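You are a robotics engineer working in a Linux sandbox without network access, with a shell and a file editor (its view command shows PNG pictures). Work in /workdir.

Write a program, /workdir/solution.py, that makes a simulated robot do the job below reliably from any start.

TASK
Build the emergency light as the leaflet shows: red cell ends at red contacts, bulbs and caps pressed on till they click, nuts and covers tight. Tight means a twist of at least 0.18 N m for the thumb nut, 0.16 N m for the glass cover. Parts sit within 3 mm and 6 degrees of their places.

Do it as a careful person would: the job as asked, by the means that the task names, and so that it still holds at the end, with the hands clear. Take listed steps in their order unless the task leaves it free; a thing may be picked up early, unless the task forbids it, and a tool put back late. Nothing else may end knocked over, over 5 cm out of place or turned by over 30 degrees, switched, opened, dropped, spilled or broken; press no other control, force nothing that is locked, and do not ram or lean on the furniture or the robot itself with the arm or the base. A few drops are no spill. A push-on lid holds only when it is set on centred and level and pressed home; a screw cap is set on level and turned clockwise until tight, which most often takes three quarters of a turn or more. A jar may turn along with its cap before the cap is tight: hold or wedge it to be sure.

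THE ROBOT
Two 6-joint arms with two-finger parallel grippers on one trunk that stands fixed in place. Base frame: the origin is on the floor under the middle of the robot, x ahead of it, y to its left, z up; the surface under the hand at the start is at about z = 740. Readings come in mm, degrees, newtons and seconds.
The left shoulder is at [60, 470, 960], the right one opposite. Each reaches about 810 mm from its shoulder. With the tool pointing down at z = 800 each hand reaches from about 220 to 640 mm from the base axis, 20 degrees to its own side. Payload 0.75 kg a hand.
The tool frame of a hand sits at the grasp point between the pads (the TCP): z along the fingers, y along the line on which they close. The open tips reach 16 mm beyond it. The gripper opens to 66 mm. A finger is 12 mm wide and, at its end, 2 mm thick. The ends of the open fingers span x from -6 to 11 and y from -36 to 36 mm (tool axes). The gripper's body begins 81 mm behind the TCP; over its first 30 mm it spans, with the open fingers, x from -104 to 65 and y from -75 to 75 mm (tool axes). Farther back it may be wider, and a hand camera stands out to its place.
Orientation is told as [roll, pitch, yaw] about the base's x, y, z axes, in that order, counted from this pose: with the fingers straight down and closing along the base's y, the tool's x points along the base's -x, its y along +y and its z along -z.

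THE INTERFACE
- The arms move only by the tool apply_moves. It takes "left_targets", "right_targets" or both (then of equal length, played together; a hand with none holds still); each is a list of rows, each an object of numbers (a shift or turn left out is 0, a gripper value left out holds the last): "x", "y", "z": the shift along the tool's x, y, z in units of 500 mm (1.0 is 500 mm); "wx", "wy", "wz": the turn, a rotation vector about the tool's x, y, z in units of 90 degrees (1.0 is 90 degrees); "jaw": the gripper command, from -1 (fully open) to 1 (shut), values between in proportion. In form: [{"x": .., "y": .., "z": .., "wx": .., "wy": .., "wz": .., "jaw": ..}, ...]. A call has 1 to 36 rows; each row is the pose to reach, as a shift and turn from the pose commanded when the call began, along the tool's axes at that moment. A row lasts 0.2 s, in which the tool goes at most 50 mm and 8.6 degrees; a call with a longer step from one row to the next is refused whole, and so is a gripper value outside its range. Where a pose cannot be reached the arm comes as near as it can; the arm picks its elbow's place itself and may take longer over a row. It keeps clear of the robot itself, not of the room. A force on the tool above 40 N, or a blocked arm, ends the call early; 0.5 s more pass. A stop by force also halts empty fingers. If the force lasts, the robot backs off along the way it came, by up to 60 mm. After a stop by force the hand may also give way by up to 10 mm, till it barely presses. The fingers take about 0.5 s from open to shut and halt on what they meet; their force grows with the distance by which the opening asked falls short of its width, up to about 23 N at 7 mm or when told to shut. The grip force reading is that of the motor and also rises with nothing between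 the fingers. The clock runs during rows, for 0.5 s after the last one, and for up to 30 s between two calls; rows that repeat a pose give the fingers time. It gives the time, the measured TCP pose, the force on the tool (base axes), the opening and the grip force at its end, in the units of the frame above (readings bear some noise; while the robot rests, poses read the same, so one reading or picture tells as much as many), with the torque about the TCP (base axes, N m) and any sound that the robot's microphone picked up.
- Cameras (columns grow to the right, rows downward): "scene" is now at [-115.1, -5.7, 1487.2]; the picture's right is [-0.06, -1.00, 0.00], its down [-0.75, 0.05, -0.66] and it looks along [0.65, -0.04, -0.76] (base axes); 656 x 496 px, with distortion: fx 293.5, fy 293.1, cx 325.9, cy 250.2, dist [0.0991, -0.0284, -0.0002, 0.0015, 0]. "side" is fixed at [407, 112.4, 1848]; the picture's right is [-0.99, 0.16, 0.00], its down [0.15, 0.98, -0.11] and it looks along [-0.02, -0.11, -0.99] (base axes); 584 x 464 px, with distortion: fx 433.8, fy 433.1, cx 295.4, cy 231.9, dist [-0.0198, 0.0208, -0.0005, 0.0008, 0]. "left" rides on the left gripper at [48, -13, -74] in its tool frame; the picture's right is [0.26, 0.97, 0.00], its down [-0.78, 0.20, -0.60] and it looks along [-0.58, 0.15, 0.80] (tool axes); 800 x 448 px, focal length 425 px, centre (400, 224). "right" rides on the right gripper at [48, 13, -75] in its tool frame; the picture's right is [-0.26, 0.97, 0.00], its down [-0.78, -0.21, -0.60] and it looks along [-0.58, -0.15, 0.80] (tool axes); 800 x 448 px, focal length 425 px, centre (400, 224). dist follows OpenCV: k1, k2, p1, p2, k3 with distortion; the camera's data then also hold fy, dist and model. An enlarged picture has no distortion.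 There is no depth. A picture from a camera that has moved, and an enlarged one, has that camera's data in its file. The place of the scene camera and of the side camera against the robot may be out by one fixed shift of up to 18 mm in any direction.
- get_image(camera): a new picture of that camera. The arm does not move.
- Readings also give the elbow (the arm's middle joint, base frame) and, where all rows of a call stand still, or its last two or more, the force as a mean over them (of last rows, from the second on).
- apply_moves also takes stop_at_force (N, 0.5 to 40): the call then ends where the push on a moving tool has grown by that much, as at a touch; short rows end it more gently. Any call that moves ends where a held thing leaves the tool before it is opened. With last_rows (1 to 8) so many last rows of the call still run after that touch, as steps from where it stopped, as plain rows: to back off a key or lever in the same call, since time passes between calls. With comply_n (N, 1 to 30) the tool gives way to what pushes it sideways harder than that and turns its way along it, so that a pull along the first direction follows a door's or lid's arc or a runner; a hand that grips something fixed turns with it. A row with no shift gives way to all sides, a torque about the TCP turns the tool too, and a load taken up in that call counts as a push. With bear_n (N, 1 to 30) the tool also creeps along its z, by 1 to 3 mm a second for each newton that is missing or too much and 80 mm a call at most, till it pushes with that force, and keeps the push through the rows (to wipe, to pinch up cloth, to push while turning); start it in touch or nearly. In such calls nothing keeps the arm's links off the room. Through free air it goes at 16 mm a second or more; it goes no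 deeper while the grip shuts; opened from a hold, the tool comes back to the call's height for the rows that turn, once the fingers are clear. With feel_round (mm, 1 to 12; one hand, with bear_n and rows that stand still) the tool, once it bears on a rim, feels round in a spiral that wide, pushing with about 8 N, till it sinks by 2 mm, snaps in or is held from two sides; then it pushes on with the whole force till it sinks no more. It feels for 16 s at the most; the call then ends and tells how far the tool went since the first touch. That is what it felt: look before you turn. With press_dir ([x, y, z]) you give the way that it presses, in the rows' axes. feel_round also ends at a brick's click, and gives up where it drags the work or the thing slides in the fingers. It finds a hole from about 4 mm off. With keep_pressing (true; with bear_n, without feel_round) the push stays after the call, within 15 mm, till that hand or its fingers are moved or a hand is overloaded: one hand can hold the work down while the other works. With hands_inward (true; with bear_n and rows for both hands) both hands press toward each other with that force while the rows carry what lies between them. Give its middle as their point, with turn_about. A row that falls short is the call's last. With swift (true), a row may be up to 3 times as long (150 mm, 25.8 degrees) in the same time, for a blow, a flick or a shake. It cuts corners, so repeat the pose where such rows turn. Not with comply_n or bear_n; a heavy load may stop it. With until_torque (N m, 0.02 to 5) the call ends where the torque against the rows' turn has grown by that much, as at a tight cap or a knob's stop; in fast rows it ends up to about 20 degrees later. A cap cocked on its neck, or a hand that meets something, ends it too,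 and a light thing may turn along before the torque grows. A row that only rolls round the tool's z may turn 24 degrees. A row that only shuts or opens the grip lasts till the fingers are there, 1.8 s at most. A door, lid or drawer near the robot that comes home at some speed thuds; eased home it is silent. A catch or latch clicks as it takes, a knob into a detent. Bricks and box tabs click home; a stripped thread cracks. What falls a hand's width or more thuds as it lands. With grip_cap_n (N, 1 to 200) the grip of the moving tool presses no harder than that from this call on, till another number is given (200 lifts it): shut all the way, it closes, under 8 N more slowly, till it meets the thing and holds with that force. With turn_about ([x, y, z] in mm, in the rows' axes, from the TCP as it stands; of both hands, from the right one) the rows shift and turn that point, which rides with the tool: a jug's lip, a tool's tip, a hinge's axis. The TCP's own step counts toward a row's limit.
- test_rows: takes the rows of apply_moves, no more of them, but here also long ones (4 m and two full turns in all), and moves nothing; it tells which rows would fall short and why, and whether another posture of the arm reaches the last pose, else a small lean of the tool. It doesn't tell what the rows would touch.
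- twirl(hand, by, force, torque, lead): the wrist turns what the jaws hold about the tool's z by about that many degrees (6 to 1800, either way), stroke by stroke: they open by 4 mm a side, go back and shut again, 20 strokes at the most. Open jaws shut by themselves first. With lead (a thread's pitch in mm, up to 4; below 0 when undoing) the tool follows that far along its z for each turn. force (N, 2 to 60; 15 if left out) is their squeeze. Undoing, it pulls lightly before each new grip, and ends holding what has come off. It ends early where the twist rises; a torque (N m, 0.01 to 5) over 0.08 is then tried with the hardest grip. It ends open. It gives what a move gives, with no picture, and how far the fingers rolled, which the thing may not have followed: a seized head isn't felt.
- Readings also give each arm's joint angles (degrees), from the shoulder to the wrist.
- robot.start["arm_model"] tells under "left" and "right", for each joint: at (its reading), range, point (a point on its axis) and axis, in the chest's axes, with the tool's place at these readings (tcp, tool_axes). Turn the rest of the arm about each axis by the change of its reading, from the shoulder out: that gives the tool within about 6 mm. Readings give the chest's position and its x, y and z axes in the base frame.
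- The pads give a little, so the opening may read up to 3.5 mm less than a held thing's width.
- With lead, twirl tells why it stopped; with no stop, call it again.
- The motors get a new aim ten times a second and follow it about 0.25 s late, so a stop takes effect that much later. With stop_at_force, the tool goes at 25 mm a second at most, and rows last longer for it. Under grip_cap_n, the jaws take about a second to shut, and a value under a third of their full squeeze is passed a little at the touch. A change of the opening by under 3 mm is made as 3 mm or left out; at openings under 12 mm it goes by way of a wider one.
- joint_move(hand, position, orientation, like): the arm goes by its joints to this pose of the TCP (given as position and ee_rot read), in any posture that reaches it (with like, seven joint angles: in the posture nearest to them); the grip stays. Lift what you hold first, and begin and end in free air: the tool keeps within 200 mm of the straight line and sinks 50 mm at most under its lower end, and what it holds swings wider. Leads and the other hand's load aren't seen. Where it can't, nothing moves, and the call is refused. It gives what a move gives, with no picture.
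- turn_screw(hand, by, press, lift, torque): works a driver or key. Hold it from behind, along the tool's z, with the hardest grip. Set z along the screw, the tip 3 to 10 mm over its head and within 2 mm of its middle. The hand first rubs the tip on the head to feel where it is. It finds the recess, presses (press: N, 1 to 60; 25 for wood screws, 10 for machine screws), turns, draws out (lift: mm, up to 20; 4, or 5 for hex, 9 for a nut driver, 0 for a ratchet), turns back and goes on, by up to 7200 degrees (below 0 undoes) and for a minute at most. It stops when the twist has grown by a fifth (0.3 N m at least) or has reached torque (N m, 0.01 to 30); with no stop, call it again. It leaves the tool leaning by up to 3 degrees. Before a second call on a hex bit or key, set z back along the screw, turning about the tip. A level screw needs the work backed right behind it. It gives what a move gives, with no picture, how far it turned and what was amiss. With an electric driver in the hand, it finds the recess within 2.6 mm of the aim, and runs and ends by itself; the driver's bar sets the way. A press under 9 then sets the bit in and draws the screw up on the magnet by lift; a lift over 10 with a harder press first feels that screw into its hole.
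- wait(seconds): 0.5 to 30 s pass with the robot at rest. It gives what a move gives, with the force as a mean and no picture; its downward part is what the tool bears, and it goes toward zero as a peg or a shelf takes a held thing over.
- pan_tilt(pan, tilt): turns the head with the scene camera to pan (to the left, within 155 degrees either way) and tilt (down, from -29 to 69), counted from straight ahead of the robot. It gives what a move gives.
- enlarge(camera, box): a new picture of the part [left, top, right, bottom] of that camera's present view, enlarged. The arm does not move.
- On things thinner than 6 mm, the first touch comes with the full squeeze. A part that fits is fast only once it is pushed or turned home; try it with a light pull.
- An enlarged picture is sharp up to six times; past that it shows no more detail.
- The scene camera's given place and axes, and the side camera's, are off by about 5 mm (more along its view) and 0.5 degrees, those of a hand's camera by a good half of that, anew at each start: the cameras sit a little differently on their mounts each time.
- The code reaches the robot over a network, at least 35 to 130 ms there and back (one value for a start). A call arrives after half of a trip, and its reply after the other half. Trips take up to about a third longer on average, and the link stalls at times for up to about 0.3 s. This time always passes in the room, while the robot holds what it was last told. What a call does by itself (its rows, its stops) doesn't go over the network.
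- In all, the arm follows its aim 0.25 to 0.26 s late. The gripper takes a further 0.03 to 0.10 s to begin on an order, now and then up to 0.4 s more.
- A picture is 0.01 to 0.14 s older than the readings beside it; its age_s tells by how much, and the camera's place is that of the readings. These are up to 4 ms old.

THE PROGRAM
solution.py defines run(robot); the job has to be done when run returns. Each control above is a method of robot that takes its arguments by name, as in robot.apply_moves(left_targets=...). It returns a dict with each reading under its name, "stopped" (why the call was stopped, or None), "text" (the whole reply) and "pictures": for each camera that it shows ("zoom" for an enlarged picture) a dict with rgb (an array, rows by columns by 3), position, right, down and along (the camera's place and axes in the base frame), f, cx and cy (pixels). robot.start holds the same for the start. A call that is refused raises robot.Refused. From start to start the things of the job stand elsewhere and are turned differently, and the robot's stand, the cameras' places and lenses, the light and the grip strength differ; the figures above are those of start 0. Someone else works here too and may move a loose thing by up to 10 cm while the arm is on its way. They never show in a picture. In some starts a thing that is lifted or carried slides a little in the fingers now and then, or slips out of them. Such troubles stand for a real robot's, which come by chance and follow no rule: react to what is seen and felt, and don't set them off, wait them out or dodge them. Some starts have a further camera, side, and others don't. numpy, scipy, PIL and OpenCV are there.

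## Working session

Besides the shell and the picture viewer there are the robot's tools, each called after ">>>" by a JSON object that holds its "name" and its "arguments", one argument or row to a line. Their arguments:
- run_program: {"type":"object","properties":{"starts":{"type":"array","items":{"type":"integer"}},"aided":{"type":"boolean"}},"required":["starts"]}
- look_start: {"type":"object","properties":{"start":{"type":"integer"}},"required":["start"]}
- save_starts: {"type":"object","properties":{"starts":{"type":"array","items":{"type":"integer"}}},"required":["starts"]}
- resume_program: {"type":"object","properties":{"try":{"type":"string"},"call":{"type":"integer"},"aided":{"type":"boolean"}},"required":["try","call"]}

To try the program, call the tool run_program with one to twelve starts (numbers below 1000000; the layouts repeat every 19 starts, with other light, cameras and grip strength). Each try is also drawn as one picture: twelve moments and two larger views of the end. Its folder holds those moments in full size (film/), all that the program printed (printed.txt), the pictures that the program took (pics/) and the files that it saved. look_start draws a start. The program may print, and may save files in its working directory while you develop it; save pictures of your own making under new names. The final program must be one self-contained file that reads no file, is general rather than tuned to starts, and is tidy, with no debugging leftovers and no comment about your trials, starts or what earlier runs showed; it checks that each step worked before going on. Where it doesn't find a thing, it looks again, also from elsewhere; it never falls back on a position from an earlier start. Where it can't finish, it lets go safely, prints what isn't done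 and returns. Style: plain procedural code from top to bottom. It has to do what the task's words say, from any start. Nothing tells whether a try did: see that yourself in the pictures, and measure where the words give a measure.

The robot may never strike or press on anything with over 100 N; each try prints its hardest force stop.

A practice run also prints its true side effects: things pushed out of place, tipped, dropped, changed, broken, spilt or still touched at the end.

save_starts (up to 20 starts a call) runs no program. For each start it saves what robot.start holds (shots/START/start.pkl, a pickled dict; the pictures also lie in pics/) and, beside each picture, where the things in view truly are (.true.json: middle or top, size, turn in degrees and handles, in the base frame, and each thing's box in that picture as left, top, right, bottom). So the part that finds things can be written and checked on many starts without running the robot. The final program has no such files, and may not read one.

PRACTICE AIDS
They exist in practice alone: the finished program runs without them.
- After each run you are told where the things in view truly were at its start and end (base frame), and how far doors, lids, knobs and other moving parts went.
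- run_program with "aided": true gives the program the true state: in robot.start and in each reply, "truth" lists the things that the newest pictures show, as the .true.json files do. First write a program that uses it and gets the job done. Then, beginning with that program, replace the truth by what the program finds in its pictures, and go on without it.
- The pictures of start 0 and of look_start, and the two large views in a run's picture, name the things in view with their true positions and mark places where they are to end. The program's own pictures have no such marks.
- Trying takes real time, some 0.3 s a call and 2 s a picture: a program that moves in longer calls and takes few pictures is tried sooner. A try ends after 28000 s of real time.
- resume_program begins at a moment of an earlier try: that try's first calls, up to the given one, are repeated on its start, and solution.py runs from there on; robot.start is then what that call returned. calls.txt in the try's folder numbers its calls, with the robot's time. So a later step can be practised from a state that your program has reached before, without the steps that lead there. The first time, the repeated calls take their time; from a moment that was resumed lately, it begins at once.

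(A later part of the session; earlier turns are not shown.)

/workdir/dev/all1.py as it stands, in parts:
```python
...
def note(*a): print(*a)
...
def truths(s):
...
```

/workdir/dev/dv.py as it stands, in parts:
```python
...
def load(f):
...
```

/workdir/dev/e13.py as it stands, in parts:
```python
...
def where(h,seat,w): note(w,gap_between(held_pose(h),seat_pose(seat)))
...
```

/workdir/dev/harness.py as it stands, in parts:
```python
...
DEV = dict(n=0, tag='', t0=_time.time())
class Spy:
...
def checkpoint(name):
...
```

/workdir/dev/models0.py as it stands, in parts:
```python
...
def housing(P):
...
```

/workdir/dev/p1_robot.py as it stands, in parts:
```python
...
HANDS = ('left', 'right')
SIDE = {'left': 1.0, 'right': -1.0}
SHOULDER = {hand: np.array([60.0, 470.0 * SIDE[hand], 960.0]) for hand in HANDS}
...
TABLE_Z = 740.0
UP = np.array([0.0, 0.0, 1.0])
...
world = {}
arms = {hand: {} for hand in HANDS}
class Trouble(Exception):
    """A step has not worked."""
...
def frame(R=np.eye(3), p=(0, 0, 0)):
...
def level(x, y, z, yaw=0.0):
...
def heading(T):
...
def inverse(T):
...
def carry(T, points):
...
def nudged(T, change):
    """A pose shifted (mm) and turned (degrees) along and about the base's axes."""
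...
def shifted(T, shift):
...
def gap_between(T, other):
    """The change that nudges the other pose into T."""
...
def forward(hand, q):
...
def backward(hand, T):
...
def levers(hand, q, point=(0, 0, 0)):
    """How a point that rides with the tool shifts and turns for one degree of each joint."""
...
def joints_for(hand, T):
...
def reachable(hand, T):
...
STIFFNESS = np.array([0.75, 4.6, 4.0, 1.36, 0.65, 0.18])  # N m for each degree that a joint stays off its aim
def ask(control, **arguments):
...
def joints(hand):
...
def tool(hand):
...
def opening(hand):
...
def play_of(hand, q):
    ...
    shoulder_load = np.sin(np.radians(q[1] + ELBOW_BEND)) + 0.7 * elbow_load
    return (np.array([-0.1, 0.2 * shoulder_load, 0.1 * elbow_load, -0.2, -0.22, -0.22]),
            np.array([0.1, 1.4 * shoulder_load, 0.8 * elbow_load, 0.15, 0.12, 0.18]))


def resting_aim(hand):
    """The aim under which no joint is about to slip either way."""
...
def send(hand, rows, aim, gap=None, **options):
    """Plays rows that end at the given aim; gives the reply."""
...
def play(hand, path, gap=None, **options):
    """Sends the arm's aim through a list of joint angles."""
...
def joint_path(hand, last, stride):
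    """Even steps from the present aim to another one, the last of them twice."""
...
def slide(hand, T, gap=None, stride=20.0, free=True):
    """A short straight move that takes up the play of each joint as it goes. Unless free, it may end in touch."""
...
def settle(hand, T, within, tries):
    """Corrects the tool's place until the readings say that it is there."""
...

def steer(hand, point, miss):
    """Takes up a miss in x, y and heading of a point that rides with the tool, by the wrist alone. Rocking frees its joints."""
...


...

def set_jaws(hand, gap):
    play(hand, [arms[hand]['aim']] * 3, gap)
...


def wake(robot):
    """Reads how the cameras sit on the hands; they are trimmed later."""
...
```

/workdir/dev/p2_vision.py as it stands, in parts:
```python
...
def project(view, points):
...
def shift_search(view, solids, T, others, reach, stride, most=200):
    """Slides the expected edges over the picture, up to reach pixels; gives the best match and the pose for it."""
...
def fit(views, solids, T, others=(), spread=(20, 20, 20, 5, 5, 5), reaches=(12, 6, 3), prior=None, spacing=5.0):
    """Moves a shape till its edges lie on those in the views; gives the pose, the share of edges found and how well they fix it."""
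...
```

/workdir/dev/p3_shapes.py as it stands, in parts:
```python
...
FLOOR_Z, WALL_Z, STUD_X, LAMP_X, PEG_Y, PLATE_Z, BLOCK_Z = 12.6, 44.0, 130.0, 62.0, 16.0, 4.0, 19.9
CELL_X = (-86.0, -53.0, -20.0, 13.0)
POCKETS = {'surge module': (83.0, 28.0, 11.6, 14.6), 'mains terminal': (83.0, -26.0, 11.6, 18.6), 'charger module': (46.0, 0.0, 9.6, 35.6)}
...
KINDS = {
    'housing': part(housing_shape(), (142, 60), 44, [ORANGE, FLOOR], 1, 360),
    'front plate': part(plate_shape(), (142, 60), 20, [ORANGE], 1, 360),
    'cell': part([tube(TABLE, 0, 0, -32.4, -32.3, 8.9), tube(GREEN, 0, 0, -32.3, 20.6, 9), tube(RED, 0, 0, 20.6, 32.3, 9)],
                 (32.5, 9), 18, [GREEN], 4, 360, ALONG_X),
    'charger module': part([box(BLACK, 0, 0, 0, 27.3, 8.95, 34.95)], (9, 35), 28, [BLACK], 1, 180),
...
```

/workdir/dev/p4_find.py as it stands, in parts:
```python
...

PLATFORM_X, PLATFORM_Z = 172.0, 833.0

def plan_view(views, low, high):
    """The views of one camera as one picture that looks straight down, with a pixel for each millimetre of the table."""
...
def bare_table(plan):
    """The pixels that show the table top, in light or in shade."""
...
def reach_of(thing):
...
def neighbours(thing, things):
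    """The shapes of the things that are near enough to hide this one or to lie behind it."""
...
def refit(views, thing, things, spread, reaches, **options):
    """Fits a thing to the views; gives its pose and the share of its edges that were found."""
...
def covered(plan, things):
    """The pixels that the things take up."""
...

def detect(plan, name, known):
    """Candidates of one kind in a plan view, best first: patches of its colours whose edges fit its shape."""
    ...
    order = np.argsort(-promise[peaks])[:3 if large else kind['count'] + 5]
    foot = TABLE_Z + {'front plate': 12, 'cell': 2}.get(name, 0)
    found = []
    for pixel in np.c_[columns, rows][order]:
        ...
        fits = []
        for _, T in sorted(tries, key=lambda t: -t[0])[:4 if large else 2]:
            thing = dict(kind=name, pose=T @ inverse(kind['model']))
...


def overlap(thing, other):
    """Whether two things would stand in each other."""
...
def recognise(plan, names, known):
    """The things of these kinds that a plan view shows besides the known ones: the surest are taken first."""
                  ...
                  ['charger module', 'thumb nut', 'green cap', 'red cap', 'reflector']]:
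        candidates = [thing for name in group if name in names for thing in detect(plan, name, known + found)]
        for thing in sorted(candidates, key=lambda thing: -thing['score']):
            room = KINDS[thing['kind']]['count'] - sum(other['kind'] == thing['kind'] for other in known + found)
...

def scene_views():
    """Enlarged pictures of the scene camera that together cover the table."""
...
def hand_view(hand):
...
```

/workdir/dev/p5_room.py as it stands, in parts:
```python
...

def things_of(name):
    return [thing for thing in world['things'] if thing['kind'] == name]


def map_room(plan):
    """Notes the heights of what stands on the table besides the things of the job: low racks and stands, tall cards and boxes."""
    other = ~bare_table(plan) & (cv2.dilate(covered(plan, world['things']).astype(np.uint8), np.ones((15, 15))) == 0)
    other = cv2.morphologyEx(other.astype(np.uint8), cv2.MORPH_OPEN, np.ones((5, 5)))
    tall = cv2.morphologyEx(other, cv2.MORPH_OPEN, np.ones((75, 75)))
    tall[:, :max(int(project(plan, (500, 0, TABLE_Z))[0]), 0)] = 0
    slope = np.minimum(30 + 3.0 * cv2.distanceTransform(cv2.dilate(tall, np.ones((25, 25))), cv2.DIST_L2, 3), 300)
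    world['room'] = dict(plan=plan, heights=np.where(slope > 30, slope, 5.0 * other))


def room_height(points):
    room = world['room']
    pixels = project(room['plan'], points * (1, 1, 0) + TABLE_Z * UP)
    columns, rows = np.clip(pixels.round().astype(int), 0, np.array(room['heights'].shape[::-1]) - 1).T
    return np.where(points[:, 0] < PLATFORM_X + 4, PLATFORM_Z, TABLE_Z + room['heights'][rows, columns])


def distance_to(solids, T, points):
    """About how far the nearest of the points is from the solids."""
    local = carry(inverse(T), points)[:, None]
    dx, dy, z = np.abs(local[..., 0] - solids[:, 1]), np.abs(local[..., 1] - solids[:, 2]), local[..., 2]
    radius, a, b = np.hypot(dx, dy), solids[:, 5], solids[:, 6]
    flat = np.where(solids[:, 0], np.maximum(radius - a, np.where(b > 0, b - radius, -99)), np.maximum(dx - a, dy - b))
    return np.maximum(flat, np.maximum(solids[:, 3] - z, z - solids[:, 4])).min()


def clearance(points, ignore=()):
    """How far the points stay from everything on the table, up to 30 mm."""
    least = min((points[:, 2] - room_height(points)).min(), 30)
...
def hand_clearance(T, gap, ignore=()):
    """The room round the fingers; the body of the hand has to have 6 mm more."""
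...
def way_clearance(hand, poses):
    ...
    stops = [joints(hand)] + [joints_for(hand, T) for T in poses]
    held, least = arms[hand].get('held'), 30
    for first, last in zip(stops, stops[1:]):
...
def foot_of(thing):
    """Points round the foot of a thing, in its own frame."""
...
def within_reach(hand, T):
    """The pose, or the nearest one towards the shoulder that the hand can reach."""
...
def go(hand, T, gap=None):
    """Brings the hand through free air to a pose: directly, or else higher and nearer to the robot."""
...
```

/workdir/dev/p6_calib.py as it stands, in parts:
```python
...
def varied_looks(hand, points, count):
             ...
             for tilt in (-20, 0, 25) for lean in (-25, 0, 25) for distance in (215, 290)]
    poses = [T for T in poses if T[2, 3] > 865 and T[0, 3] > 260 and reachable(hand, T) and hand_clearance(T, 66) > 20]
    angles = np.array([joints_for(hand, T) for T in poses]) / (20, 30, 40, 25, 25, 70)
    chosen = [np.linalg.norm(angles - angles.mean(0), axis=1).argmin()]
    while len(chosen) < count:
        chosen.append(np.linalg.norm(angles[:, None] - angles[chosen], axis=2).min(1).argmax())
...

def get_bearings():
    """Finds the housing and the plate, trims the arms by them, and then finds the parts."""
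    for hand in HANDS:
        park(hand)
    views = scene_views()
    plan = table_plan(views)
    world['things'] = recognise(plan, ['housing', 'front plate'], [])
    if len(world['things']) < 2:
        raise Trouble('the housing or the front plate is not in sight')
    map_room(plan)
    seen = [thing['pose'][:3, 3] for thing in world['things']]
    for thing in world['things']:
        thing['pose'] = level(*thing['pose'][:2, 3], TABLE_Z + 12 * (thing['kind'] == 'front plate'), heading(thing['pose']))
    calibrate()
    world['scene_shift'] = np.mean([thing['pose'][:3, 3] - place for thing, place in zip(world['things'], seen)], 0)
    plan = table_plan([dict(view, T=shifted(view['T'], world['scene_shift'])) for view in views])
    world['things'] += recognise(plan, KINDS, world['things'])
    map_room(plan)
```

```bash
cd /workdir; python - <<'E'
p='dev/p1_robot.py'; s=open(p).read()
s=s.replace('''    return (np.array([-0.1, 0.2 * shoulder_load, 0.1 * elbow_load, -0.2, -0.22, -0.22]),
            np.array([0.1, 1.4 * shoulder_load, 0.8 * elbow_load, 0.15, 0.12, 0.18]))''','''    return (np.array([-0.15, 0.2 * shoulder_load, 0.0, -0.1, -0.24, -0.15]),
            np.array([0.15, 1.4 * shoulder_load, 0.9 * elbow_load, 0.1, 0.16, 0.15]))''')
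a=s.index("def steer("); b=s.index("def set_jaws(")
s=s[:a]+'''def tow(hand, T):
    """Moves the tool against a drag: each joint's aim runs ahead by as much as that takes."""
    for _ in range(40):
        miss = gap_between(T, tool(hand))
        if np.linalg.norm(miss[:2]) < 4:
            break
        step = joints_for(hand, nudged(tool(hand), miss * min(0.7, 25 / np.linalg.norm(miss[:3])))) - joints(hand)
        if play(hand, joint_path(hand, arms[hand]['aim'] + step, 8))['stopped']:
            break
    relax(hand)


def bear_down(hand, point, force):
    """Presses straight down with a point of the tool: each joint's aim is set off by as much as its share of the load takes."""
    torques = -force * np.degrees(levers(hand, joints(hand) + arms[hand]['trim'][:6], point)[2]) / 1000
    play(hand, joint_path(hand, resting_aim(hand) + torques / STIFFNESS, 10) + [resting_aim(hand) + torques / STIFFNESS])


def relax(hand):
    play(hand, joint_path(hand, resting_aim(hand), 15))


def roll(hand, by, step, sink=0.0, **options):
    """Rolls the tool clockwise by so many degrees, while it sinks along its axis."""
    shares = np.linspace(0, 1, int(abs(by) / step) + 2)[1:]
    aim = backward(hand, forward(hand, arms[hand]['aim']) @ frame(p=sink * UP)) - np.eye(6)[5] * SIDE[hand] * by
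    return send(hand, [dict(wz=by * share / 90, z=sink * share / 500) for share in shares.tolist()], aim, **options)


'''+s[b:]
open(p,'w').write(s)

p='dev/p5_room.py'; s=open(p).read()
a=s.index("def things_of("); b=s.index("def room_height(")
s=s[:a]+'''def things_of(name):
    return [thing for thing in world['things'] if thing['kind'] == name]


def loose(name):
    return [thing for thing in things_of(name) if 'seat' not in thing]


def built():
    """The housing and all that sits in it."""
    return [thing for thing in world['things'] if 'seat' in thing]


def map_room(plan):
    """Notes the heights of what stands on the table besides the things of the job: low racks and stands, tall cards and boxes."""
    taken = cv2.dilate(covered(plan, world['things']).astype(np.uint8), np.ones((15, 15))) > 0
    other = cv2.morphologyEx((~bare_table(plan) & ~taken).astype(np.uint8), cv2.MORPH_OPEN, np.ones((5, 5)))
    stand = covered(plan, [world['stand']])
    tall = cv2.morphologyEx(other * ~stand, cv2.MORPH_OPEN, np.ones((75, 75)))
    tall[:, :max(int(project(plan, (500, 0, TABLE_Z))[0]), 0)] = 0
    slope = np.minimum(30 + 3.0 * cv2.distanceTransform(cv2.dilate(tall, np.ones((25, 25))), cv2.DIST_L2, 3), 300)
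    heights = np.where(slope > 30, slope, np.where(stand, 12.0, 5.0) * other)
    world['room'] = dict(plan=plan, heights=heights, bare=(heights == 0) & ~taken)


def pixels_at(plan, points):
    """The rows and columns of a plan view that show the table under the points."""
    pixels = project(plan, np.asarray(points) * (1, 1, 0) + TABLE_Z * UP)
    return tuple(np.clip(pixels.round().astype(int), 0, np.array(plan['seen'].shape[::-1]) - 1).T[::-1])


'''+'''def room_height(points):
    heights = world['room']['heights'][pixels_at(world['room']['plan'], points)]
    return np.where(points[:, 0] < PLATFORM_X + 4, PLATFORM_Z, TABLE_Z + heights)


'''+s[s.index("def distance_to("):]
s=s.replace("held, least = arms[hand].get('held'), 30","held, least = arms[hand]['held'], 30")
open(p,'w').write(s)

p='dev/p4_find.py'; s=open(p).read()
s=s.replace('''def detect(plan, name, known):''','''def detect(plan, name, known, foot=None):''')
s=s.replace('''    foot = TABLE_Z + {'front plate': 12, 'cell': 2}.get(name, 0)
''','''    foot = foot or TABLE_Z + {'front plate': STAND_Z, 'cell': 2}.get(name, 0)
''')
s=s.replace("PLATFORM_X, PLATFORM_Z = 172.0, 833.0","PLATFORM_X, PLATFORM_Z, STAND_Z = 172.0, 833.0, 12.0")
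s=s.replace("[:4 if large else 2]:","[:4 if large else 3]:")
s=s.replace('''        candidates = [thing for name in group if name in names for thing in detect(plan, name, known + found)]
''','''        wanted = [name for name in group if name in names and sum(thing['kind'] == name for thing in known) < KINDS[name]['count']]
        candidates = [thing for name in wanted for thing in detect(plan, name, known + found)]
''')
open(p,'w').write(s)

p='dev/p6_calib.py'; s=open(p).read()
a=s.index("def get_bearings():")
s=s[:a]+'''def get_bearings():
    """Finds the housing and the plate, and trims the arms and the scene camera by them."""
    for hand in HANDS:
        park(hand)
    plan = table_plan(scene_views())
    world['things'] = recognise(plan, ['housing', 'front plate'], [])
    if len(world['things']) < 2:
        raise Trouble('the housing or the front plate is not in sight')
    world['stand'] = dict(things_of('front plate')[0])
    map_room(plan)
    seen = [thing['pose'][:3, 3] for thing in world['things']]
    for thing in world['things']:
        thing['pose'] = levelled(thing['pose'], TABLE_Z + STAND_Z * (thing['kind'] == 'front plate'))
    calibrate()
    world['scene_shift'] = np.mean([thing['pose'][:3, 3] - place for thing, place in zip(world['things'], seen)], 0)
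    world['stand'] = dict(things_of('front plate')[0])
    things_of('housing')[0]['seat'] = np.eye(4)


# ---------------------------------------------------------------- keeping track of the things

def levelled(T, z=None):
    return level(T[0, 3], T[1, 3], T[2, 3] if z is None else z, heading(T))


def forget(thing):
    world['things'] = [other for other in world['things'] if other is not thing]


def support():
    """The housing, or the plate once it covers the housing."""
    return [thing for thing in things_of('housing') + things_of('front plate') if 'seat' in thing][-1]


def move_work(pose):
    """Notes a new pose of the support, and of all that goes with it."""
    T = pose @ inverse(support()['seat'])
    for thing in built():
        thing['pose'] = T @ thing['seat']


def survey():
    """Looks the table over with the scene camera, and notes anew where the things are."""
    for hand in HANDS:
        park(hand)
    plan, base = table_plan(scene_views()), support()
    _, quality = refit([plan], base, built(), (3, 3, 3, 0.3, 0.3, 1), (4, 3))
    note('survey work', quality)
    if quality < 0.5:
        found = detect(plan, base['kind'], [], TABLE_Z + base['seat'][2, 3])
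        note('refound', [thing['score'] for thing in found])
        if found and found[0]['score'] > quality + 0.1:
            move_work(levelled(found[0]['pose'], TABLE_Z + base['seat'][2, 3]))
    earlier = [thing for thing in world['things'] if 'seat' not in thing]
    world['things'] = built() + recognise(plan, KINDS, built())
    for thing in earlier:
        hidden = not bare_table(plan)[pixels_at(plan, thing['pose'][:3, 3])]
        if hidden and len(things_of(thing['kind'])) < KINDS[thing['kind']]['count']:
            if not any(overlap(thing, other) for other in world['things'] if 'seat' not in other):
                world['things'].append(thing)
    map_room(plan)
    note('survey', [(thing['kind'][:3] + thing['kind'][-3:], thing['pose'][:2, 3].round(), thing.get('score', 0)) for thing in world['things'] if 'seat' not in thing])


def search(name):
    """Looks for a thing with the hands' cameras: first where the scene camera sees no bare table, then all over it."""
    room = world['room']
    unexplained = cv2.blur((~room['bare'] & (room['heights'] < 30)).astype(np.float32), (160, 160))
    points = [np.array((x, y, TABLE_Z)) for x in (280, 460, 640) for y in (-380, -190, 0, 190, 380, 570)]
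    for point in sorted(points, key=lambda point: -unexplained[pixels_at(room['plan'], point)]):
        hand = min(HANDS, key=lambda hand: np.linalg.norm(point - SHOULDER[hand]))
        make_way(hand)
        for T in varied_looks(hand, [point], 2):
            go(hand, T, 66)
            world['things'] += recognise(plan_view([hand_view(hand)], point[:2] - 190, point[:2] + 190), KINDS, world['things'])
            note('search', point, len(world['things']))
            if loose(name):
                return
    raise Trouble(f'no {name} is in sight')
'''
s=s.replace('''    poses = [T for T in poses if T[2, 3] > 865 and T[0, 3] > 260 and reachable(hand, T) and hand_clearance(T, 66) > 20]
''','''    poses = [T for T in poses if T[2, 3] > 865 and T[0, 3] > 260 and reachable(hand, T) and hand_clearance(T, 66) > 20]
    if not poses:
        return []
''')
open(p,'w').write(s)
p='dev/p5_room.py'; s=open(p).read()
s+='''

def make_way(hand):
    park(HANDS[1 - HANDS.index(hand)])
'''
open(p,'w').write(s)
E
cat > dev/p7_plan.py <<'E'


# ---------------------------------------------------------------- choosing grips and ways

PAD = np.array([2.5, 0.0, 11.0])
GRIP_HEIGHT = {'cell': 9, 'charger module': 16, 'surge module': 14, 'mains terminal': 12, 'thumb nut': 11,
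               'green cap': 9, 'red cap': 9, 'bulb': 18, 'reflector': 24, 'glass cover': 24, 'front plate': 11}
PITCH = {'thumb nut': 1.0, 'glass cover': 2.0}
LIFT = 42.0


def seats(name):
    """The places of a kind of thing, in the housing's frame."""
    if name == 'cell':
        return [level(x, 0, FLOOR_Z, 90 if i % 2 == 0 else -90) for i, x in enumerate(CELL_X)]
    if name in POCKETS:
        return [level(*POCKETS[name][:2], FLOOR_Z)]
    if name in ('green cap', 'red cap'):
        return [level(0, PEG_Y if name == 'green cap' else -PEG_Y, WALL_Z + BLOCK_Z)]
    if name == 'front plate':
        return [level(0, 0, WALL_Z)]
    return [level((STUD_X if name == 'thumb nut' else LAMP_X) * side, 0, WALL_Z + PLATE_Z) for side in (-1, 1)]


def free_seats(name):
    filled = [thing['seat'][:3, 3] for thing in built() if thing['kind'] == name]
    return [seat for seat in seats(name) if all(np.linalg.norm(seat[:3, 3] - place) > 5 for place in filled)]


def seat_pose(seat, height=0.0):
    return shifted(things_of('housing')[0]['pose'] @ seat, height * UP)


def grips(name, upright=False):
    """The ways to hold a kind of thing, the most upright first: each with its cost, its width and the tool's pose on the thing."""
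    kind = KINDS[name]
    for tilt in [0] if upright else sorted(range(-48, 49, 8), key=abs):
        for yaw in (0, 180, 90, 270) if kind['fold'] else (0,):
            width, R = 2 * ((12, 99) if name == 'front plate' else kind['half'])[yaw % 180 == 0], attitude(yaw, tilt)
            pad = PAD * (0, 1, 1) if upright else PAD
            if width < 60:
                yield dict(cost=(tilt / 20) ** 2 + abs(tilt) / 40, width=width, pose=frame(R, (GRIP_HEIGHT[name] + 0.04 * abs(tilt)) * UP - R @ pad))


def turned(T, yaws):
    return [T @ level(0, 0, 0, yaw) for yaw in yaws]


def alike(name, T):
    """The poses in which a thing looks as it does in this one."""
    return turned(T, range(0, 360, KINDS[name]['fold'] or 15))


def hover_over(T, name):
    """Where the hand looks at a thing before it takes it: with the fingertips clear of its top."""
    back = KINDS[name]['height'] - GRIP_HEIGHT[name] + 28
    return shifted(T, (UP - T[:3, 2]) / (1 - T[2, 2]) * back)


def strain(hand, T):
    """A cost for the posture, which is endless out of reach. A stretched arm or a straight wrist moves badly."""
    if not reachable(hand, T):
        return np.inf
    q = joints_for(hand, T)
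    return max(q[1] - 60, 0) / 6 + max(52 - q[2], 0) / 9 + abs(q[3]) / 60 + max(q[4] - 105, 28 - q[4], 0) / 12 + (q[5] / 150) ** 2


def best_stance(hand, thing, options):
    """The cheapest of options = [(cost, tool pose, gap)] that the hand can reach, with room for it there and above."""
    best = (np.inf, None, None)
    for cost, T, gap in sorted(((cost + strain(hand, T), T, gap) for cost, T, gap in options), key=lambda option: option[0]):
        if cost >= best[0]:
            break
        above = [shifted(T, LIFT * UP), hover_over(T, thing['kind'])]
        cost += max(strain(hand, pose) for pose in above) / 10
        if cost < best[0]:
            room = min(hand_clearance(pose, gap, [thing]) for pose in [T, shifted(T, 0.4 * LIFT * UP)] + above)
            if room > 0.8 and cost + max(8 - room, 0) / 4 < best[0]:
                best = (cost + max(8 - room, 0) / 4, T, gap)
    return best


def pick_stance(hand, thing, grip):
    """The fingers may close on an oblong thing somewhat askew; they then turn it straight."""
    if not KINDS[thing['kind']]['fold']:
        return best_stance(hand, thing, [(0, T @ grip['pose'], min(grip['width'] + 14, 66)) for T in alike(thing['kind'], thing['pose'])])
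    skews = (0, -15, 15, -30, 30) if thing['kind'] in ('cell', 'charger module') else (0,) if thing['kind'] == 'front plate' else (0, -15, 15)
    return best_stance(hand, thing, [(abs(skew) / 7, T @ grip['pose'], grip['width'] + 12 + abs(skew) / 2)
                                     for skew, T in zip(skews, turned(thing['pose'], skews))])


def place_stance(hand, thing, grip, goals):
    return best_stance(hand, thing, [(0, T @ grip['pose'], min(grip['width'] + 7, 66)) for T in goals])


def cheapest(plans):
    return min(plans, key=lambda plan: plan['cost'], default=dict(cost=np.inf))


def plan_carry(hand, thing, goals, upright=False):
    """The best way for one hand to take a thing and put it in one of the goal poses; its cost is endless if there is none."""
    best = dict(cost=np.inf)
    for grip in grips(thing['kind'], upright):
        if best['cost'] <= grip['cost']:
            break
        place_cost, place, _ = place_stance(hand, thing, grip, goals)
        if grip['cost'] + place_cost < best['cost']:
            pick_cost, pick, gap = pick_stance(hand, thing, grip)
            if grip['cost'] + place_cost + pick_cost < best['cost']:
                best = dict(cost=grip['cost'] + place_cost + pick_cost, hand=hand, thing=thing, width=grip['width'], grip=grip['pose'],
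                            pick=pick, gap=gap, goal=place @ inverse(grip['pose']))
    return best


def least_cost(name, stance, upright=False):
    """The lowest cost of a stance over all grips."""
    best = np.inf
    for grip in grips(name, upright):
        if grip['cost'] < best:
            best = min(best, grip['cost'] + stance(grip)[0])
    return best


def seat_costs(name, goals):
    """How well each hand reaches the best of the goal poses."""
    thing = loose(name)[0]
    return {hand: least_cost(name, lambda grip: place_stance(hand, thing, grip, goals), name in PITCH) for hand in HANDS}


def free_spots(thing, giver, taker):
    """Places on the bare table with room round them, those that both hands reach most easily first."""
    room = world['room']
    free = room['bare'] & ~covered(room['plan'], [other for other in world['things'] if other is not thing])
    spots = np.array([(x, y, TABLE_Z) for x in range(240, 600, 10) for y in range(-500, 600, 10)])
    spare = cv2.distanceTransform(free.astype(np.uint8), cv2.DIST_L2, 3)[pixels_at(room['plan'], spots)] - reach_of(thing)
    far = [np.linalg.norm((spots - SHOULDER[hand])[:, :2], axis=1) for hand in (giver, taker)]
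    cost = (np.maximum(far[0] - 520, 0) / 60) ** 2 + (np.maximum(far[1] - 510, 0) / (25 if thing['kind'] in PITCH else 50)) ** 2
    cost += np.maximum(30 - spare, 0) / 15 + np.maximum(300 - spots[:, 0], 0) / 40 + np.linalg.norm(spots - thing['pose'][:3, 3], axis=1) / 2000
    chosen = []
    for spot in spots[spare > 4][np.argsort(cost[spare > 4])]:
        if len(chosen) < 10 and all(np.linalg.norm(spot - other) > 35 for other in chosen):
            chosen.append(spot)
    return chosen


def plan_relay(name, goals):
    """The best way to set a thing down at a spot from which a hand can take it to one of the goals."""
    places = seat_costs(name, goals)
    picks = [(least_cost(name, lambda grip: pick_stance(hand, thing, grip)), hand, thing) for hand in HANDS for thing in loose(name)]
    pairs = sorted(((cost + places[taker], giver, taker, thing) for cost, giver, thing in picks for taker in HANDS), key=lambda pair: pair[0])
    best = dict(cost=np.inf)
    for least, giver, taker, thing in pairs:
        for spot in free_spots(thing, giver, taker):
            if best['cost'] <= least + 2.5:
                break
            for pose in turned(frame(p=spot), range(0, KINDS[name]['fold'] or 1, 30)):
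                onward = plan_carry(taker, dict(thing, pose=pose), goals, name in PITCH)['cost']
                if onward < best['cost']:
                    plan = plan_carry(giver, thing, alike(name, pose))
                    best = cheapest([best, dict(plan, cost=plan['cost'] + onward)])
    return dict(best, cost=best['cost'] + 3, relay=True)


def plan_shift(name):
    """The best way to slide the housing, by the block on its plate, to where a hand reaches a free seat well."""
    base, grip = support(), next(grips(name, True))
    coming = [(name, seat) for seat in free_seats(name)] + [('glass cover', seat) for seat in free_seats('glass cover')]
    options = []
    for shift in [np.array((x, y, 0)) for x in range(-140, 21, 10) for y in range(-200, 201, 10)]:
        costs = [min(strain(hand, frame(attitude(-45 * SIDE[hand]), seat_pose(seat, grip['pose'][2, 3])[:3, 3] + shift)) for hand in HANDS) for _, seat in coming]
        nearest = min(cost for cost, (kind, _) in zip(costs, coming) if kind == name)
        if nearest < 1.2:
            options.append((np.linalg.norm(shift) / 60 + 2 * nearest + 0.6 * np.minimum(costs, 3).sum(), shift))
    sole = carry(seat_pose(np.eye(4), 4.5), foot_of(base) * (1.03, 1.08, 1))
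    for _, shift in sorted(options, key=lambda option: option[0]):
        if all(clearance(sole + share * shift, built()) > 3 for share in np.linspace(1, 0.15, 7)):
            plan = cheapest(plan_carry(hand, base, [shifted(base['pose'], shift)]) for hand in HANDS)
            if plan['cost'] < np.inf:
                return plan
    return dict(cost=np.inf)
E
cat > dev/p8_handle.py <<'E'


# ---------------------------------------------------------------- taking and placing

# Heights of a thing's foot over its seat: where it is clear of all, where it meets its guides, and where it comes to rest.
HEIGHTS = {'cell': (48, 14.4, 0), 'surge module': (48, 4, 0), 'mains terminal': (48, 4, 0), 'charger module': (48, 4, 0),
           'front plate': (35, 16, 0), 'thumb nut': (35, 12, 6), 'green cap': (30, 6, 1), 'red cap': (30, 6, 1),
           'bulb': (40, 7, 1.5), 'reflector': (42, 10, 0), 'glass cover': (50, 10, 5)}
CLICKING = ('green cap', 'red cap', 'bulb')
TIGHT = {'thumb nut': 0.18, 'glass cover': 0.16}


def locate(view, thing, doubt):
    """Fits a thing that stands within so many millimetres of its noted place; gives its pose and the share of edges found."""
    kind, others = KINDS[thing['kind']], neighbours(thing, world['things'])
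    reach = doubt * view['f'] / np.linalg.norm(thing['pose'][:3, 3] - view['T'][:3, 3])
    yaws = (0,) if not kind['fold'] else (-7, 0, 7, 180) if thing['kind'] == 'cell' else (-4, 0, 4)
    tries = [shift_search(view, kind['solids'], T @ kind['model'], others, reach, reach / 16) for T in turned(thing['pose'], yaws)]
    spread = (8, 8, 3 if thing['kind'] == 'cell' else 0.7, 0.5, 0.5, 8)
    T, quality, _ = fit([view], kind['solids'], max(tries, key=lambda t: t[0])[1], others, spread, (12, 8, 5, 3))
    return T @ inverse(kind['model']), quality


def held_pose(hand):
    return tool(hand) @ arms[hand]['grip']


def check_hold(hand):
    """The opening of the fingers tells whether the thing is still between them."""
    arm = arms[hand]
    if not -5 < opening(hand) - arm['plan']['width'] < 3:
        raise Trouble(f"the {hand} hand has no proper hold of the {arm['held']['kind']}")


def check_grip(hand, view):
    """Fits the held thing to a view of the hand's camera, and notes how it sits in the fingers."""
    check_hold(hand)
    arm, thing = arms[hand], arms[hand]['held']
    thing['pose'] = held_pose(hand)
    pose, quality = refit([view], thing, world['things'], (2, 2, 1, 1.5, 1.5, 1.5), (14, 9, 5, 3), spacing=3.0)
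    note('in hand', quality, gap_between(inverse(tool(hand)) @ pose, arm['grip']), opening(hand))
    if quality > 0.4:
        thing['pose'], arm['grip'] = pose, inverse(tool(hand)) @ pose


def check_work(view):
    """Fits the housing, or the plate once it covers the housing, to a hand's view."""
    base = support()
    prior = levelled(base['pose'], TABLE_Z + base['seat'][2, 3])
    pose, quality = refit([view], base, world['things'], (6, 6, 2, 0.6, 0.6, 3), (16, 10, 6, 3), prior=prior)
    if quality < 0.6:
        trial = dict(base, pose=locate(view, base, 15)[0])
        pose, quality = max((pose, quality), refit([view], trial, [thing for thing in world['things'] if thing is not base], (6, 6, 2, 0.6, 0.6, 3), (10, 6, 3)),
                            key=lambda found: found[1])
    note('work', quality, gap_between(pose, base['pose']))
    if quality < 0.45:
        raise Trouble('the housing is not where it was')
    move_work(pose)


def look_at_work(hand):
    """One picture tells both where the housing is and how the thing sits in the fingers."""
    view = hand_view(hand)
    check_grip(hand, view)
    if arms[hand]['held']['kind'] != 'front plate':
        check_work(view)


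def rise(hand, height=LIFT):
    slide(hand, within_reach(hand, shifted(tool(hand), height * UP)))


def grasp(plan):
    """Looks at a thing from close by and closes the fingers on it. Gives False if it lies so differently that a new plan is due."""
    hand, thing, name = plan['hand'], plan['thing'], plan['thing']['kind']
    on_thing = inverse(thing['pose']) @ plan['pick']
    make_way(hand)
    go(hand, hover_over(plan['pick'], name), min(plan['gap'] + 20, 66))
    pose, quality = locate(hand_view(hand), thing, 18)
    change = gap_between(pose, thing['pose'])
    note('hover', name, quality, change)
    if quality < 0.45:
        if 'seat' not in thing:
            forget(thing)
        raise Trouble(f'the {name} is not where it was')
    thing['pose'] = levelled(pose)
    if np.linalg.norm(change[:2]) > 9 or abs(change[5]) > 15:
        return False
    T = thing['pose'] @ on_thing
    above = shifted(T, (KINDS[name]['height'] - GRIP_HEIGHT[name] + 12) * UP)
    slide(hand, above, plan['gap'])
    settle(hand, above, 2.0, 2)
    slide(hand, T)
    settle(hand, T, 1.8, 2)
    miss = gap_between(tool(hand), T)
    if np.linalg.norm(miss[:3]) > 5:
        raise Trouble(f'the fingers do not get round the {name}')
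    set_jaws(hand, 0)
    note('closed', opening(hand), plan['width'], miss, world['reading'][hand + '_gripper_force'])
    grip = shifted(inverse(plan['grip']), (inverse(tool(hand)) @ T)[:3, 3] * (1, 0, 1))
    arms[hand].update(held=thing, grip=grip, plan=plan, origin=tool(hand) @ grip)
    check_hold(hand)
    return True


def release(hand):
    """Opens the fingers a little and lifts them off the thing."""
    arm = arms[hand]
    thing, arm['held'] = arm['held'], None
    thing['pose'] = tool(hand) @ arm['grip']
    relax(hand)
    set_jaws(hand, min(arm['plan']['width'] + 7, 66))
    rise(hand, KINDS[thing['kind']]['height'] - GRIP_HEIGHT[thing['kind']] + 30)


def carry_to(hand, pose, **options):
    slide(hand, pose @ inverse(arms[hand]['grip']), **options)


def set_down(hand, pose):
    """Sets the held thing down on the table, or where it came from."""
    thing = arms[hand]['held']
    go(hand, within_reach(hand, shifted(pose, 35 * UP) @ inverse(arms[hand]['grip'])))
    check_grip(hand, hand_view(hand))
    carry_to(hand, shifted(pose, 7 * UP))
    carry_to(hand, shifted(pose, -1.5 * UP), stride=5, free=False)
    note('down', gap_between(held_pose(hand), pose))
    release(hand)
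    thing['pose'] = levelled(thing['pose'], pose[2, 3])


def set_in(hand, seat):
    """Lowers the held thing into its seat. If it stops on an edge, it is lifted and aimed anew, and in the end it feels its way."""
    name = arms[hand]['held']['kind']
    clear, entry, rest = HEIGHTS[name]
    go(hand, seat_pose(seat, clear) @ inverse(arms[hand]['grip']))
    look_at_work(hand)
    settle(hand, seat_pose(seat, clear - 5) @ inverse(arms[hand]['grip']), 4.0, 1)
    for attempt in range(6):
        carry_to(hand, seat_pose(seat, entry + 5))
        look_at_work(hand)
        settle(hand, seat_pose(seat, entry + 3) @ inverse(arms[hand]['grip']), 1.7 if attempt == 0 else 1.0, 2)
        before = gap_between(held_pose(hand), seat_pose(seat))
        carry_to(hand, seat_pose(seat, rest - 2.5), stride=5, free=False)
        note('in', attempt, before, gap_between(held_pose(hand), seat_pose(seat)), np.array(world['reading'][hand + '_wrist_force']))
        if attempt > 1 and not seated(hand, seat, rest):
            play(hand, [arms[hand]['aim']] * 3, bear_n=6, feel_round=4, press_dir=(-tool(hand)[2, :3]).tolist())
            note('felt', gap_between(held_pose(hand), seat_pose(seat)))
        if seated(hand, seat, rest):
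            return
    raise Trouble(f'the {name} does not go into its place')


def seated(hand, seat, rest):
    miss = gap_between(held_pose(hand), seat_pose(seat, rest))
    return miss[2] < 2.2 and np.linalg.norm(miss[:2]) < 5


def twist(hand):
    """The clockwise torque that the wrist keeps up, from three readings."""
    readings = [world['reading']] + [ask('wait', seconds=0.5) for _ in range(2)]
    return np.mean([reading[hand + '_torque'][2] for reading in readings])


def roll_left(hand):
    return 160 + SIDE[hand] * arms[hand]['aim'][5]


def grip_anew(hand, pose, back):
    """Opens the fingers, rolls them back and closes them again on the thing's axis."""
    set_jaws(hand, min(arms[hand]['plan']['width'] + 12, 66))
    roll(hand, -back, 23)
    T = levelled(pose, pose[2, 3]) @ level(0, 0, 0, heading(held_pose(hand)) - heading(pose)) @ inverse(arms[hand]['grip'])
    settle(hand, T, 2.0, 2)
    set_jaws(hand, 0)
    check_hold(hand)


def screw_on(hand, seat):
    """Turns a nut or a cover down its thread stroke by stroke, and then by small steps till the wrist's torque shows that it is tight."""
    name = arms[hand]['held']['kind']
    height, wanted = HEIGHTS[name][2], TIGHT[name] + 0.1
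    relax(hand)
    for stroke in range(int(1.2 * height / PITCH[name]) + 6):
        by, before = roll_left(hand), joints(hand)[5]
        stopped = roll(hand, by, 18, PITCH[name] * by / 360, until_torque=0.1)['stopped']
        height = max(height - PITCH[name] * abs(joints(hand)[5] - before) / 360, 0)
        note('stroke', stroke, joints(hand)[5], height, gap_between(held_pose(hand), seat_pose(seat))[:5], world['reading'][hand + '_torque'][2], bool(stopped))
        check_hold(hand)
        if stopped or world['reading'][hand + '_torque'][2] > 0.13:
            relax(hand)
            if roll_left(hand) < 70:
                grip_anew(hand, seat_pose(seat, height), 100)
            twists = [0.0]
            while twists[-1] < wanted and len(twists) - np.argmax(twists) < 6 and roll_left(hand) > 0:
                roll(hand, 5 if twists[-1] < 0.15 else 2.5, 5)
                twists.append(twist(hand))
            note('twists', np.array(twists) * 100, opening(hand))
            if max(twists) > TIGHT[name] + 0.05:
                return
        grip_anew(hand, seat_pose(seat, height), 320 - roll_left(hand))
    raise Trouble(f'the {name} does not get tight')


def press_home(hand, thing):
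    """Presses a cap or a bulb down with the shut fingertips, harder each time, till it clicks."""
    clicks, R = world['clicks'], tool(hand)[:3, :3]
    point = np.array([2.5 - np.clip(20 * R[2, 0], -4.5, 4.5), 0, 16])
    T = frame(R, thing['pose'][:3, 3] + (KINDS[thing['kind']]['height'] + 1) * UP - R @ point)
    slide(hand, shifted(T, 14 * UP), 0)
    slide(hand, shifted(T, 5 * UP), 0)
    settle(hand, shifted(T, 4 * UP), 1.5, 2)
    slide(hand, shifted(T, -1.5 * UP), stride=5, free=False)
    for force in (12, 21, 30):
        if world['clicks'] == clicks:
            bear_down(hand, point, force)
            note('press', force, gap_between(tool(hand), T)[:3], np.array(world['reading'][hand + '_wrist_force']), world['clicks'] - clicks)
    relax(hand)
    rise(hand, 30)
    set_jaws(hand, 55)
    return world['clicks'] > clicks


def check_seat(hand, thing):
    """Looks whether a thing sits in its place."""
    view = hand_view(hand)
    check_work(view)
    pose, quality = refit([view], thing, world['things'], (4, 4, 2, 4, 4, 5), (12, 8, 5, 3), spacing=3.0)
    note('seen', quality, gap_between(pose, thing['pose']))


def shift_work(plan):
    """Slides the housing over the table."""
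    hand = plan['hand']
    if grasp(plan):
        tow(hand, shifted(tool(hand), (plan['goal'] - held_pose(hand))[:3, 3] * (1, 1, 0)))
        note('towed', gap_between(held_pose(hand), plan['goal']))
        release(hand)
        move_work(levelled(support()['pose'], TABLE_Z + support()['seat'][2, 3]))
        check_work(hand_view(hand))
E
cat > dev/p9_job.py <<'E'


# ---------------------------------------------------------------- the job

ORDER = ('cell', 'surge module', 'mains terminal', 'charger module', 'front plate', 'thumb nut',
         'green cap', 'red cap', 'bulb', 'reflector', 'glass cover')


def install(plan):
    """Brings the held thing to its seat, makes it fast and checks it."""
    hand, thing, name = plan['hand'], plan['thing'], plan['thing']['kind']
    seat, clicks = inverse(seat_pose(np.eye(4))) @ plan['goal'], world['clicks']
    set_in(hand, seat)
    thing['seat'] = seat
    if name in TIGHT:
        screw_on(hand, seat)
    release(hand)
    thing['pose'] = seat_pose(seat)
    check_seat(hand, thing)
    if name in CLICKING and world['clicks'] == clicks and not (press_home(hand, thing) or press_home(hand, thing)):
        raise Trouble(f'the {name} has not clicked')


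def choose(name):
    """The next move for a kind of thing: to a seat, to a spot on the way there, or a slide of the housing towards the hands."""
    goals = [T for seat in free_seats(name) for T in alike(name, seat_pose(seat))]
    if min(seat_costs(name, goals).values()) > (1.8 if name in PITCH else 8) and support()['kind'] == 'front plate':
        plan = plan_shift(name)
        if plan['cost'] < np.inf:
            return dict(plan, shift=True)
    plan = cheapest(plan_carry(hand, thing, goals, name in PITCH) for hand in HANDS for thing in loose(name))
    if plan['cost'] > 7 and not plan.get('thing', {}).get('relayed'):
        plan = cheapest([plan, plan_relay(name, goals)])
    if plan['cost'] == np.inf:
        raise Trouble(f'the hands find no way to bring a {name} to its place')
    return plan


def advance(name):
    if not loose(name):
        search(name)
    plan = choose(name)
    hand = plan['hand']
    note('=====', name, hand, 'shift' if 'shift' in plan else 'relay' if 'relay' in plan else '', plan['cost'], np.degrees(np.arccos(-plan['grip'][2, 2])), plan['thing']['pose'][:2, 3], plan['goal'][:2, 3], joints_for(hand, plan['goal'] @ plan['grip']))
    if 'shift' in plan:
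        shift_work(plan)
    elif grasp(plan):
        rise(hand)
        check_grip(hand, hand_view(hand))
        if 'relay' in plan:
            set_down(hand, plan['goal'])
            plan['thing']['relayed'] = True
        else:
            install(plan)


def free_hands():
    """Puts back what a hand still holds and lifts the hands clear."""
    for hand in HANDS:
        arm = arms[hand]
        if arm['held'] and 'seat' not in arm['held'] and -5 < opening(hand) - arm['plan']['width'] < 3:
            rise(hand)
            set_down(hand, arm['origin'])
        elif arm['held']:
            release(hand)
        elif tool(hand)[2, 3] < 880:
            rise(hand)


def complete(name):
    """Fills all seats of one kind; after a setback it looks the table over and tries again."""
    setbacks = 0
    for _ in range(20):
        if not free_seats(name):
            return
        try:
            advance(name)
        except Trouble as trouble:
            setbacks += 1
            note('TROUBLE', trouble)
            if setbacks > 4:
                raise
            print(f'Trying again: {trouble}.')
            free_hands()
            survey()
    raise Trouble(f'the {name} keeps getting away')


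def run(robot):
    wake(robot)
    try:
        get_bearings()
        for name in ORDER:
            if name in ('cell', 'thumb nut'):
                survey()
            complete(name)
        print('The emergency light is built.')
    except Trouble as trouble:
        missing = [name for name in ORDER if free_seats(name)]
        print(f"Stopped: {trouble}. Not done: {', '.join(missing)}.")
        free_hands()
    for hand in HANDS:
        park(hand)
E
cat > dev/full.py <<'E'
_run, _complete = run, complete
def complete(name):
    checkpoint(name.split()[0]); DEV['tag']=name; _complete(name)
def run(robot):
    _run(Spy(robot)); note('END', _time.time()-DEV['t0'], _time.process_time())
E
cat > dev/t28.py <<'E'
exec(open('dev/all1.py').read())
n,W,A=pickle.load(open('runs/015_start0/state_bearings.pkl','rb')); world.update(W)
for h in HANDS: arms[h].update(A[h]); arms[h]['trim']*=0
pl=world['room']['plan']; note=lambda *a:0
for s in map(int,sys.argv[1:]):
    st=pickle.load(open(f'shots/{s}/start.pkl','rb')); th=[]
    for t in truths(s):
        k=[k for k in KINDS if k in t['name']]
        if k: th.append(dict(kind=k[0],pose=level(*t['centre'][:2],t['foot_top_z'][0],t['yaw'])))
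    world['things']=th; c=things_of('glass cover')[0]
    th.append(dict(c,pose=shifted(c['pose'],(60,-110,0))))
    things_of('housing')[0]['seat']=np.eye(4); world['stand']=dict(things_of('front plate')[0])
    def remap():
        H=np.zeros(pl['seen'].shape); m=np.zeros(H.shape,np.uint8)
        cv2.fillConvexPoly(m,project(pl,carry(levelled(world['stand']['pose'],740),[(-85,-56,0),(85,-56,0),(85,56,0),(-85,56,0)])).astype(np.int32),1)
        if loose('front plate'): m*=0
        H[m>0]=12; world['room']=dict(plan=pl,heights=H,bare=(H==0)&~(cv2.dilate(covered(pl,world['things']).astype(np.uint8),np.ones((15,15)))>0))
    o=''; t0=time.time()
    for k in ORDER:
        if k in('cell','thumb nut'): remap()
        if not things_of(k): continue
        o+=' |'+k[:3]
        for _ in range(12):
            if not free_seats(k): break
            try: p=choose(k)
            except Trouble as e:
                o+=' FAIL'; p=dict(thing=loose(k)[0],goal=seat_pose(free_seats(k)[0]))
            else: o+=' %s%s%.0f/%.0f'%('D' if 'shift' in p else '~' if 'relay' in p else '',p['hand'][0],np.degrees(np.arccos(-p['grip'][2,2])),p['cost'])
            if 'shift' in p: o+=str((p['goal']-support()['pose'])[:2,3].astype(int)); move_work(p['goal'])
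            elif 'relay' in p: p['thing'].update(pose=p['goal'],relayed=True)
            else: p['thing'].update(pose=p['goal'],seat=inverse(seat_pose(np.eye(4)))@p['goal'])
    print(s,o,'%.0fs'%(time.time()-t0),flush=True)
E
(python dev/t28.py 0 1 2 3 4 5 6 7 8 9 > /tmp/a.txt 2>&1 &  python dev/t28.py 10 11 12 13 14 15 16 17 18 > /tmp/b.txt 2>&1; wait); cat /tmp/a.txt /tmp/b.txt
```

```text
0  |cel l8/3 l16/4 l24/6 l32/8 |sur ~l8/6 r8/2 |mai ~l0/7 r8/3 |cha l32/8 |fro l24/4 |thu l0/2 ~l8/6 r0/1 |bul r8/2 ~r8/6 l16/3 |ref r8/1 FAIL |gla r0/1 Dl24/6[-40  30] ~r16/5 l0/0 29s
1  |cel l0/2 l0/3 l16/5 l24/5 |sur ~l16/10 r16/5 |mai ~l16/9 r8/3 |cha l24/5 |fro l8/2 |thu l0/1 ~l8/7 r0/1 |bul r16/3 ~r0/5 l8/2 |ref r16/1 ~r0/3 l0/0 |gla ~r8/3 l0/0 Dl16/3[-40 -40] r0/0 32s
2  |cel l8/2 l0/2 l0/2 l16/5 |sur ~l0/5 r8/2 |mai ~l8/6 r0/2 |cha l24/5 |fro l8/3 |thu l0/1 ~l8/6 r0/1 |bul r8/2 r32/7 |ref r8/1 r32/5 |gla r0/1 ~r8/3 l0/0 10s
3  |cel l0/2 l8/3 l24/7 l32/11 |sur ~l0/9 r24/6 |mai ~l24/20 r24/7 |cha r32/7 |fro r0/0 |thu l0/1 ~l0/7 r0/3 |bul r0/1 r8/3 |ref r0/0 r16/1 |gla r0/0 ~r16/6 l0/2 55s
4  |cel l0/1 l0/2 l0/2 l8/4 |sur l32/8 |mai l16/5 |cha l16/2 |fro l0/1 |thu l0/1 Dl0/1[-40 110] l0/1 |bul l16/2 ~r0/4 l0/1 |ref ~r0/3 l0/0 ~r0/3 l0/0 |gla ~r16/5 l0/0 ~r16/5 l0/0 11s
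5  |cel l0/2 l0/2 l0/3 l8/5 |sur ~l0/7 r16/4 |mai ~l0/7 r16/4 |cha l24/5 |fro l8/2 |thu l0/1 ~l0/5 r0/1 |bul r0/1 r24/5 |ref r0/0 r24/3 |gla r0/0 ~r16/4 l0/0 31s
6  |cel l0/1 l0/2 l16/5 FAIL |sur l32/8 |mai l16/5 |cha l16/3 |fro l8/1 |thu l0/1 Dl8/1[-50  90] l0/1 |bul l8/2 ~r0/4 l0/1 |ref ~r0/3 l0/0 ~r0/3 l0/0 |gla ~r24/6 l0/0 ~r16/6 l0/0 10s
7  |cel l0/1 l0/2 l0/2 l0/3 |sur l8/4 |mai l8/3 |cha l0/1 |fro l0/0 |thu l0/1 Dl0/1[-40 -30] ~l0/5 r0/1 |bul l16/2 ~r0/4 l0/1 |ref r16/1 r40/7 |gla ~r8/4 l0/0 ~r8/4 l0/0 11s
8  |cel l8/3 l8/4 l24/6 l32/9 |sur ~l0/9 r16/5 |mai ~l32/12 r0/2 |cha l48/14 |fro r16/2 |thu l0/1 ~l8/6 r0/1 |bul r0/1 r24/5 |ref r0/0 r24/3 |gla r0/0 Dl32/8[-20  30] ~r24/6 l0/0 57s
9  |cel l8/2 l8/3 l16/5 l24/7 |sur ~l0/9 r24/6 |mai ~l8/9 r8/4 |cha l32/8 |fro l24/4 |thu l0/1 Dl24/4[-40 -30] ~l0/6 r0/1 |bul r8/2 r32/6 |ref r8/0 FAIL |gla ~r32/10 r0/1 ~r32/11 l0/2 23s
10  |cel l16/3 l24/5 l32/11 ~l32/22 r24/8 |sur l0/1 |mai l8/3 |cha l8/2 |fro l16/3 |thu l0/1 Dl16/3[-80 -50] ~l16/8 r0/1 |bul r0/1 r24/6 |ref r0/0 r24/4 |gla ~r24/6 l0/0 ~r16/5 r0/0 33s
11  |cel l8/3 l16/6 l24/8 ~l32/24 r32/9 |sur ~l0/8 r24/4 |mai ~l0/11 r24/7 |cha ~l32/19 r32/7 |fro r8/1 |thu l0/1 ~l0/5 r0/1 |bul r0/1 r16/4 |ref r0/0 r48/13 |gla r0/0 Dr8/5[-30  40] ~r16/4 l0/0 65s
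12  |cel l0/1 l0/2 l0/3 l8/4 |sur l24/6 |mai l8/4 |cha l8/2 |fro l0/0 |thu l0/1 Dl0/1[-50 -10] ~l8/6 r0/1 |bul r16/3 ~r0/5 l8/2 |ref r16/2 l32/8 |gla ~r8/4 l0/0 ~r8/5 l0/1 10s
13  |cel l8/2 l0/2 l0/2 l16/5 |sur ~l24/10 r8/3 |mai l24/9 |cha l24/5 |fro l8/2 |thu l0/1 ~l8/7 r0/1 |bul r8/2 ~r0/4 l0/1 |ref r8/1 r32/6 |gla ~r32/7 l0/0 Dl16/4[-30 -20] ~r24/7 r0/0 27s
14  |cel l8/2 l0/2 l0/3 ~l16/14 l8/4 |sur l32/8 |mai l24/5 |cha l16/3 |fro l8/1 |thu l0/1 Dl8/1[-70  90] l0/1 |bul ~r0/4 l0/1 ~r8/5 l0/1 |ref ~r0/3 l0/0 ~r0/3 l0/0 |gla ~r24/6 l0/0 ~r24/6 l0/0 27s
15  |cel l0/1 l0/2 l0/2 l0/3 |sur l24/5 |mai l8/4 |cha l8/2 |fro l0/0 |thu l0/1 Dl0/1[-30  90] l0/1 |bul l8/2 l24/6 |ref ~r0/3 l0/0 ~r0/5 l0/0 |gla ~r0/3 l0/0 ~r0/3 l0/0 8s
16  |cel l0/1 l0/2 l0/2 l0/2 |sur l24/7 |mai l8/4 |cha l8/1 |fro l0/0 |thu l0/1 Dl0/0[-40  80] l0/2 |bul l16/4 l32/7 |ref l32/5 r32/6 |gla ~r0/4 l0/0 ~r0/4 l0/0 8s
17  |cel l0/1 l0/2 l0/3 l24/9 |sur l24/6 |mai l16/4 |cha l8/2 |fro l0/0 |thu l0/1 ~l8/6 r0/1 |bul l8/2 r24/4 |ref r16/1 ~r0/3 l0/0 |gla ~r32/8 l0/0 Dl16/5[-30  20] ~r32/9 l0/0 24s
18  |cel l0/1 l0/2 l0/3 l0/3 |sur l16/6 |mai l16/4 |cha l8/1 |fro l0/0 |thu l0/1 ~l0/7 r0/1 |bul r8/2 l24/6 |ref l8/0 r8/0 |gla r0/2 ~r0/3 l0/0 9s
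```

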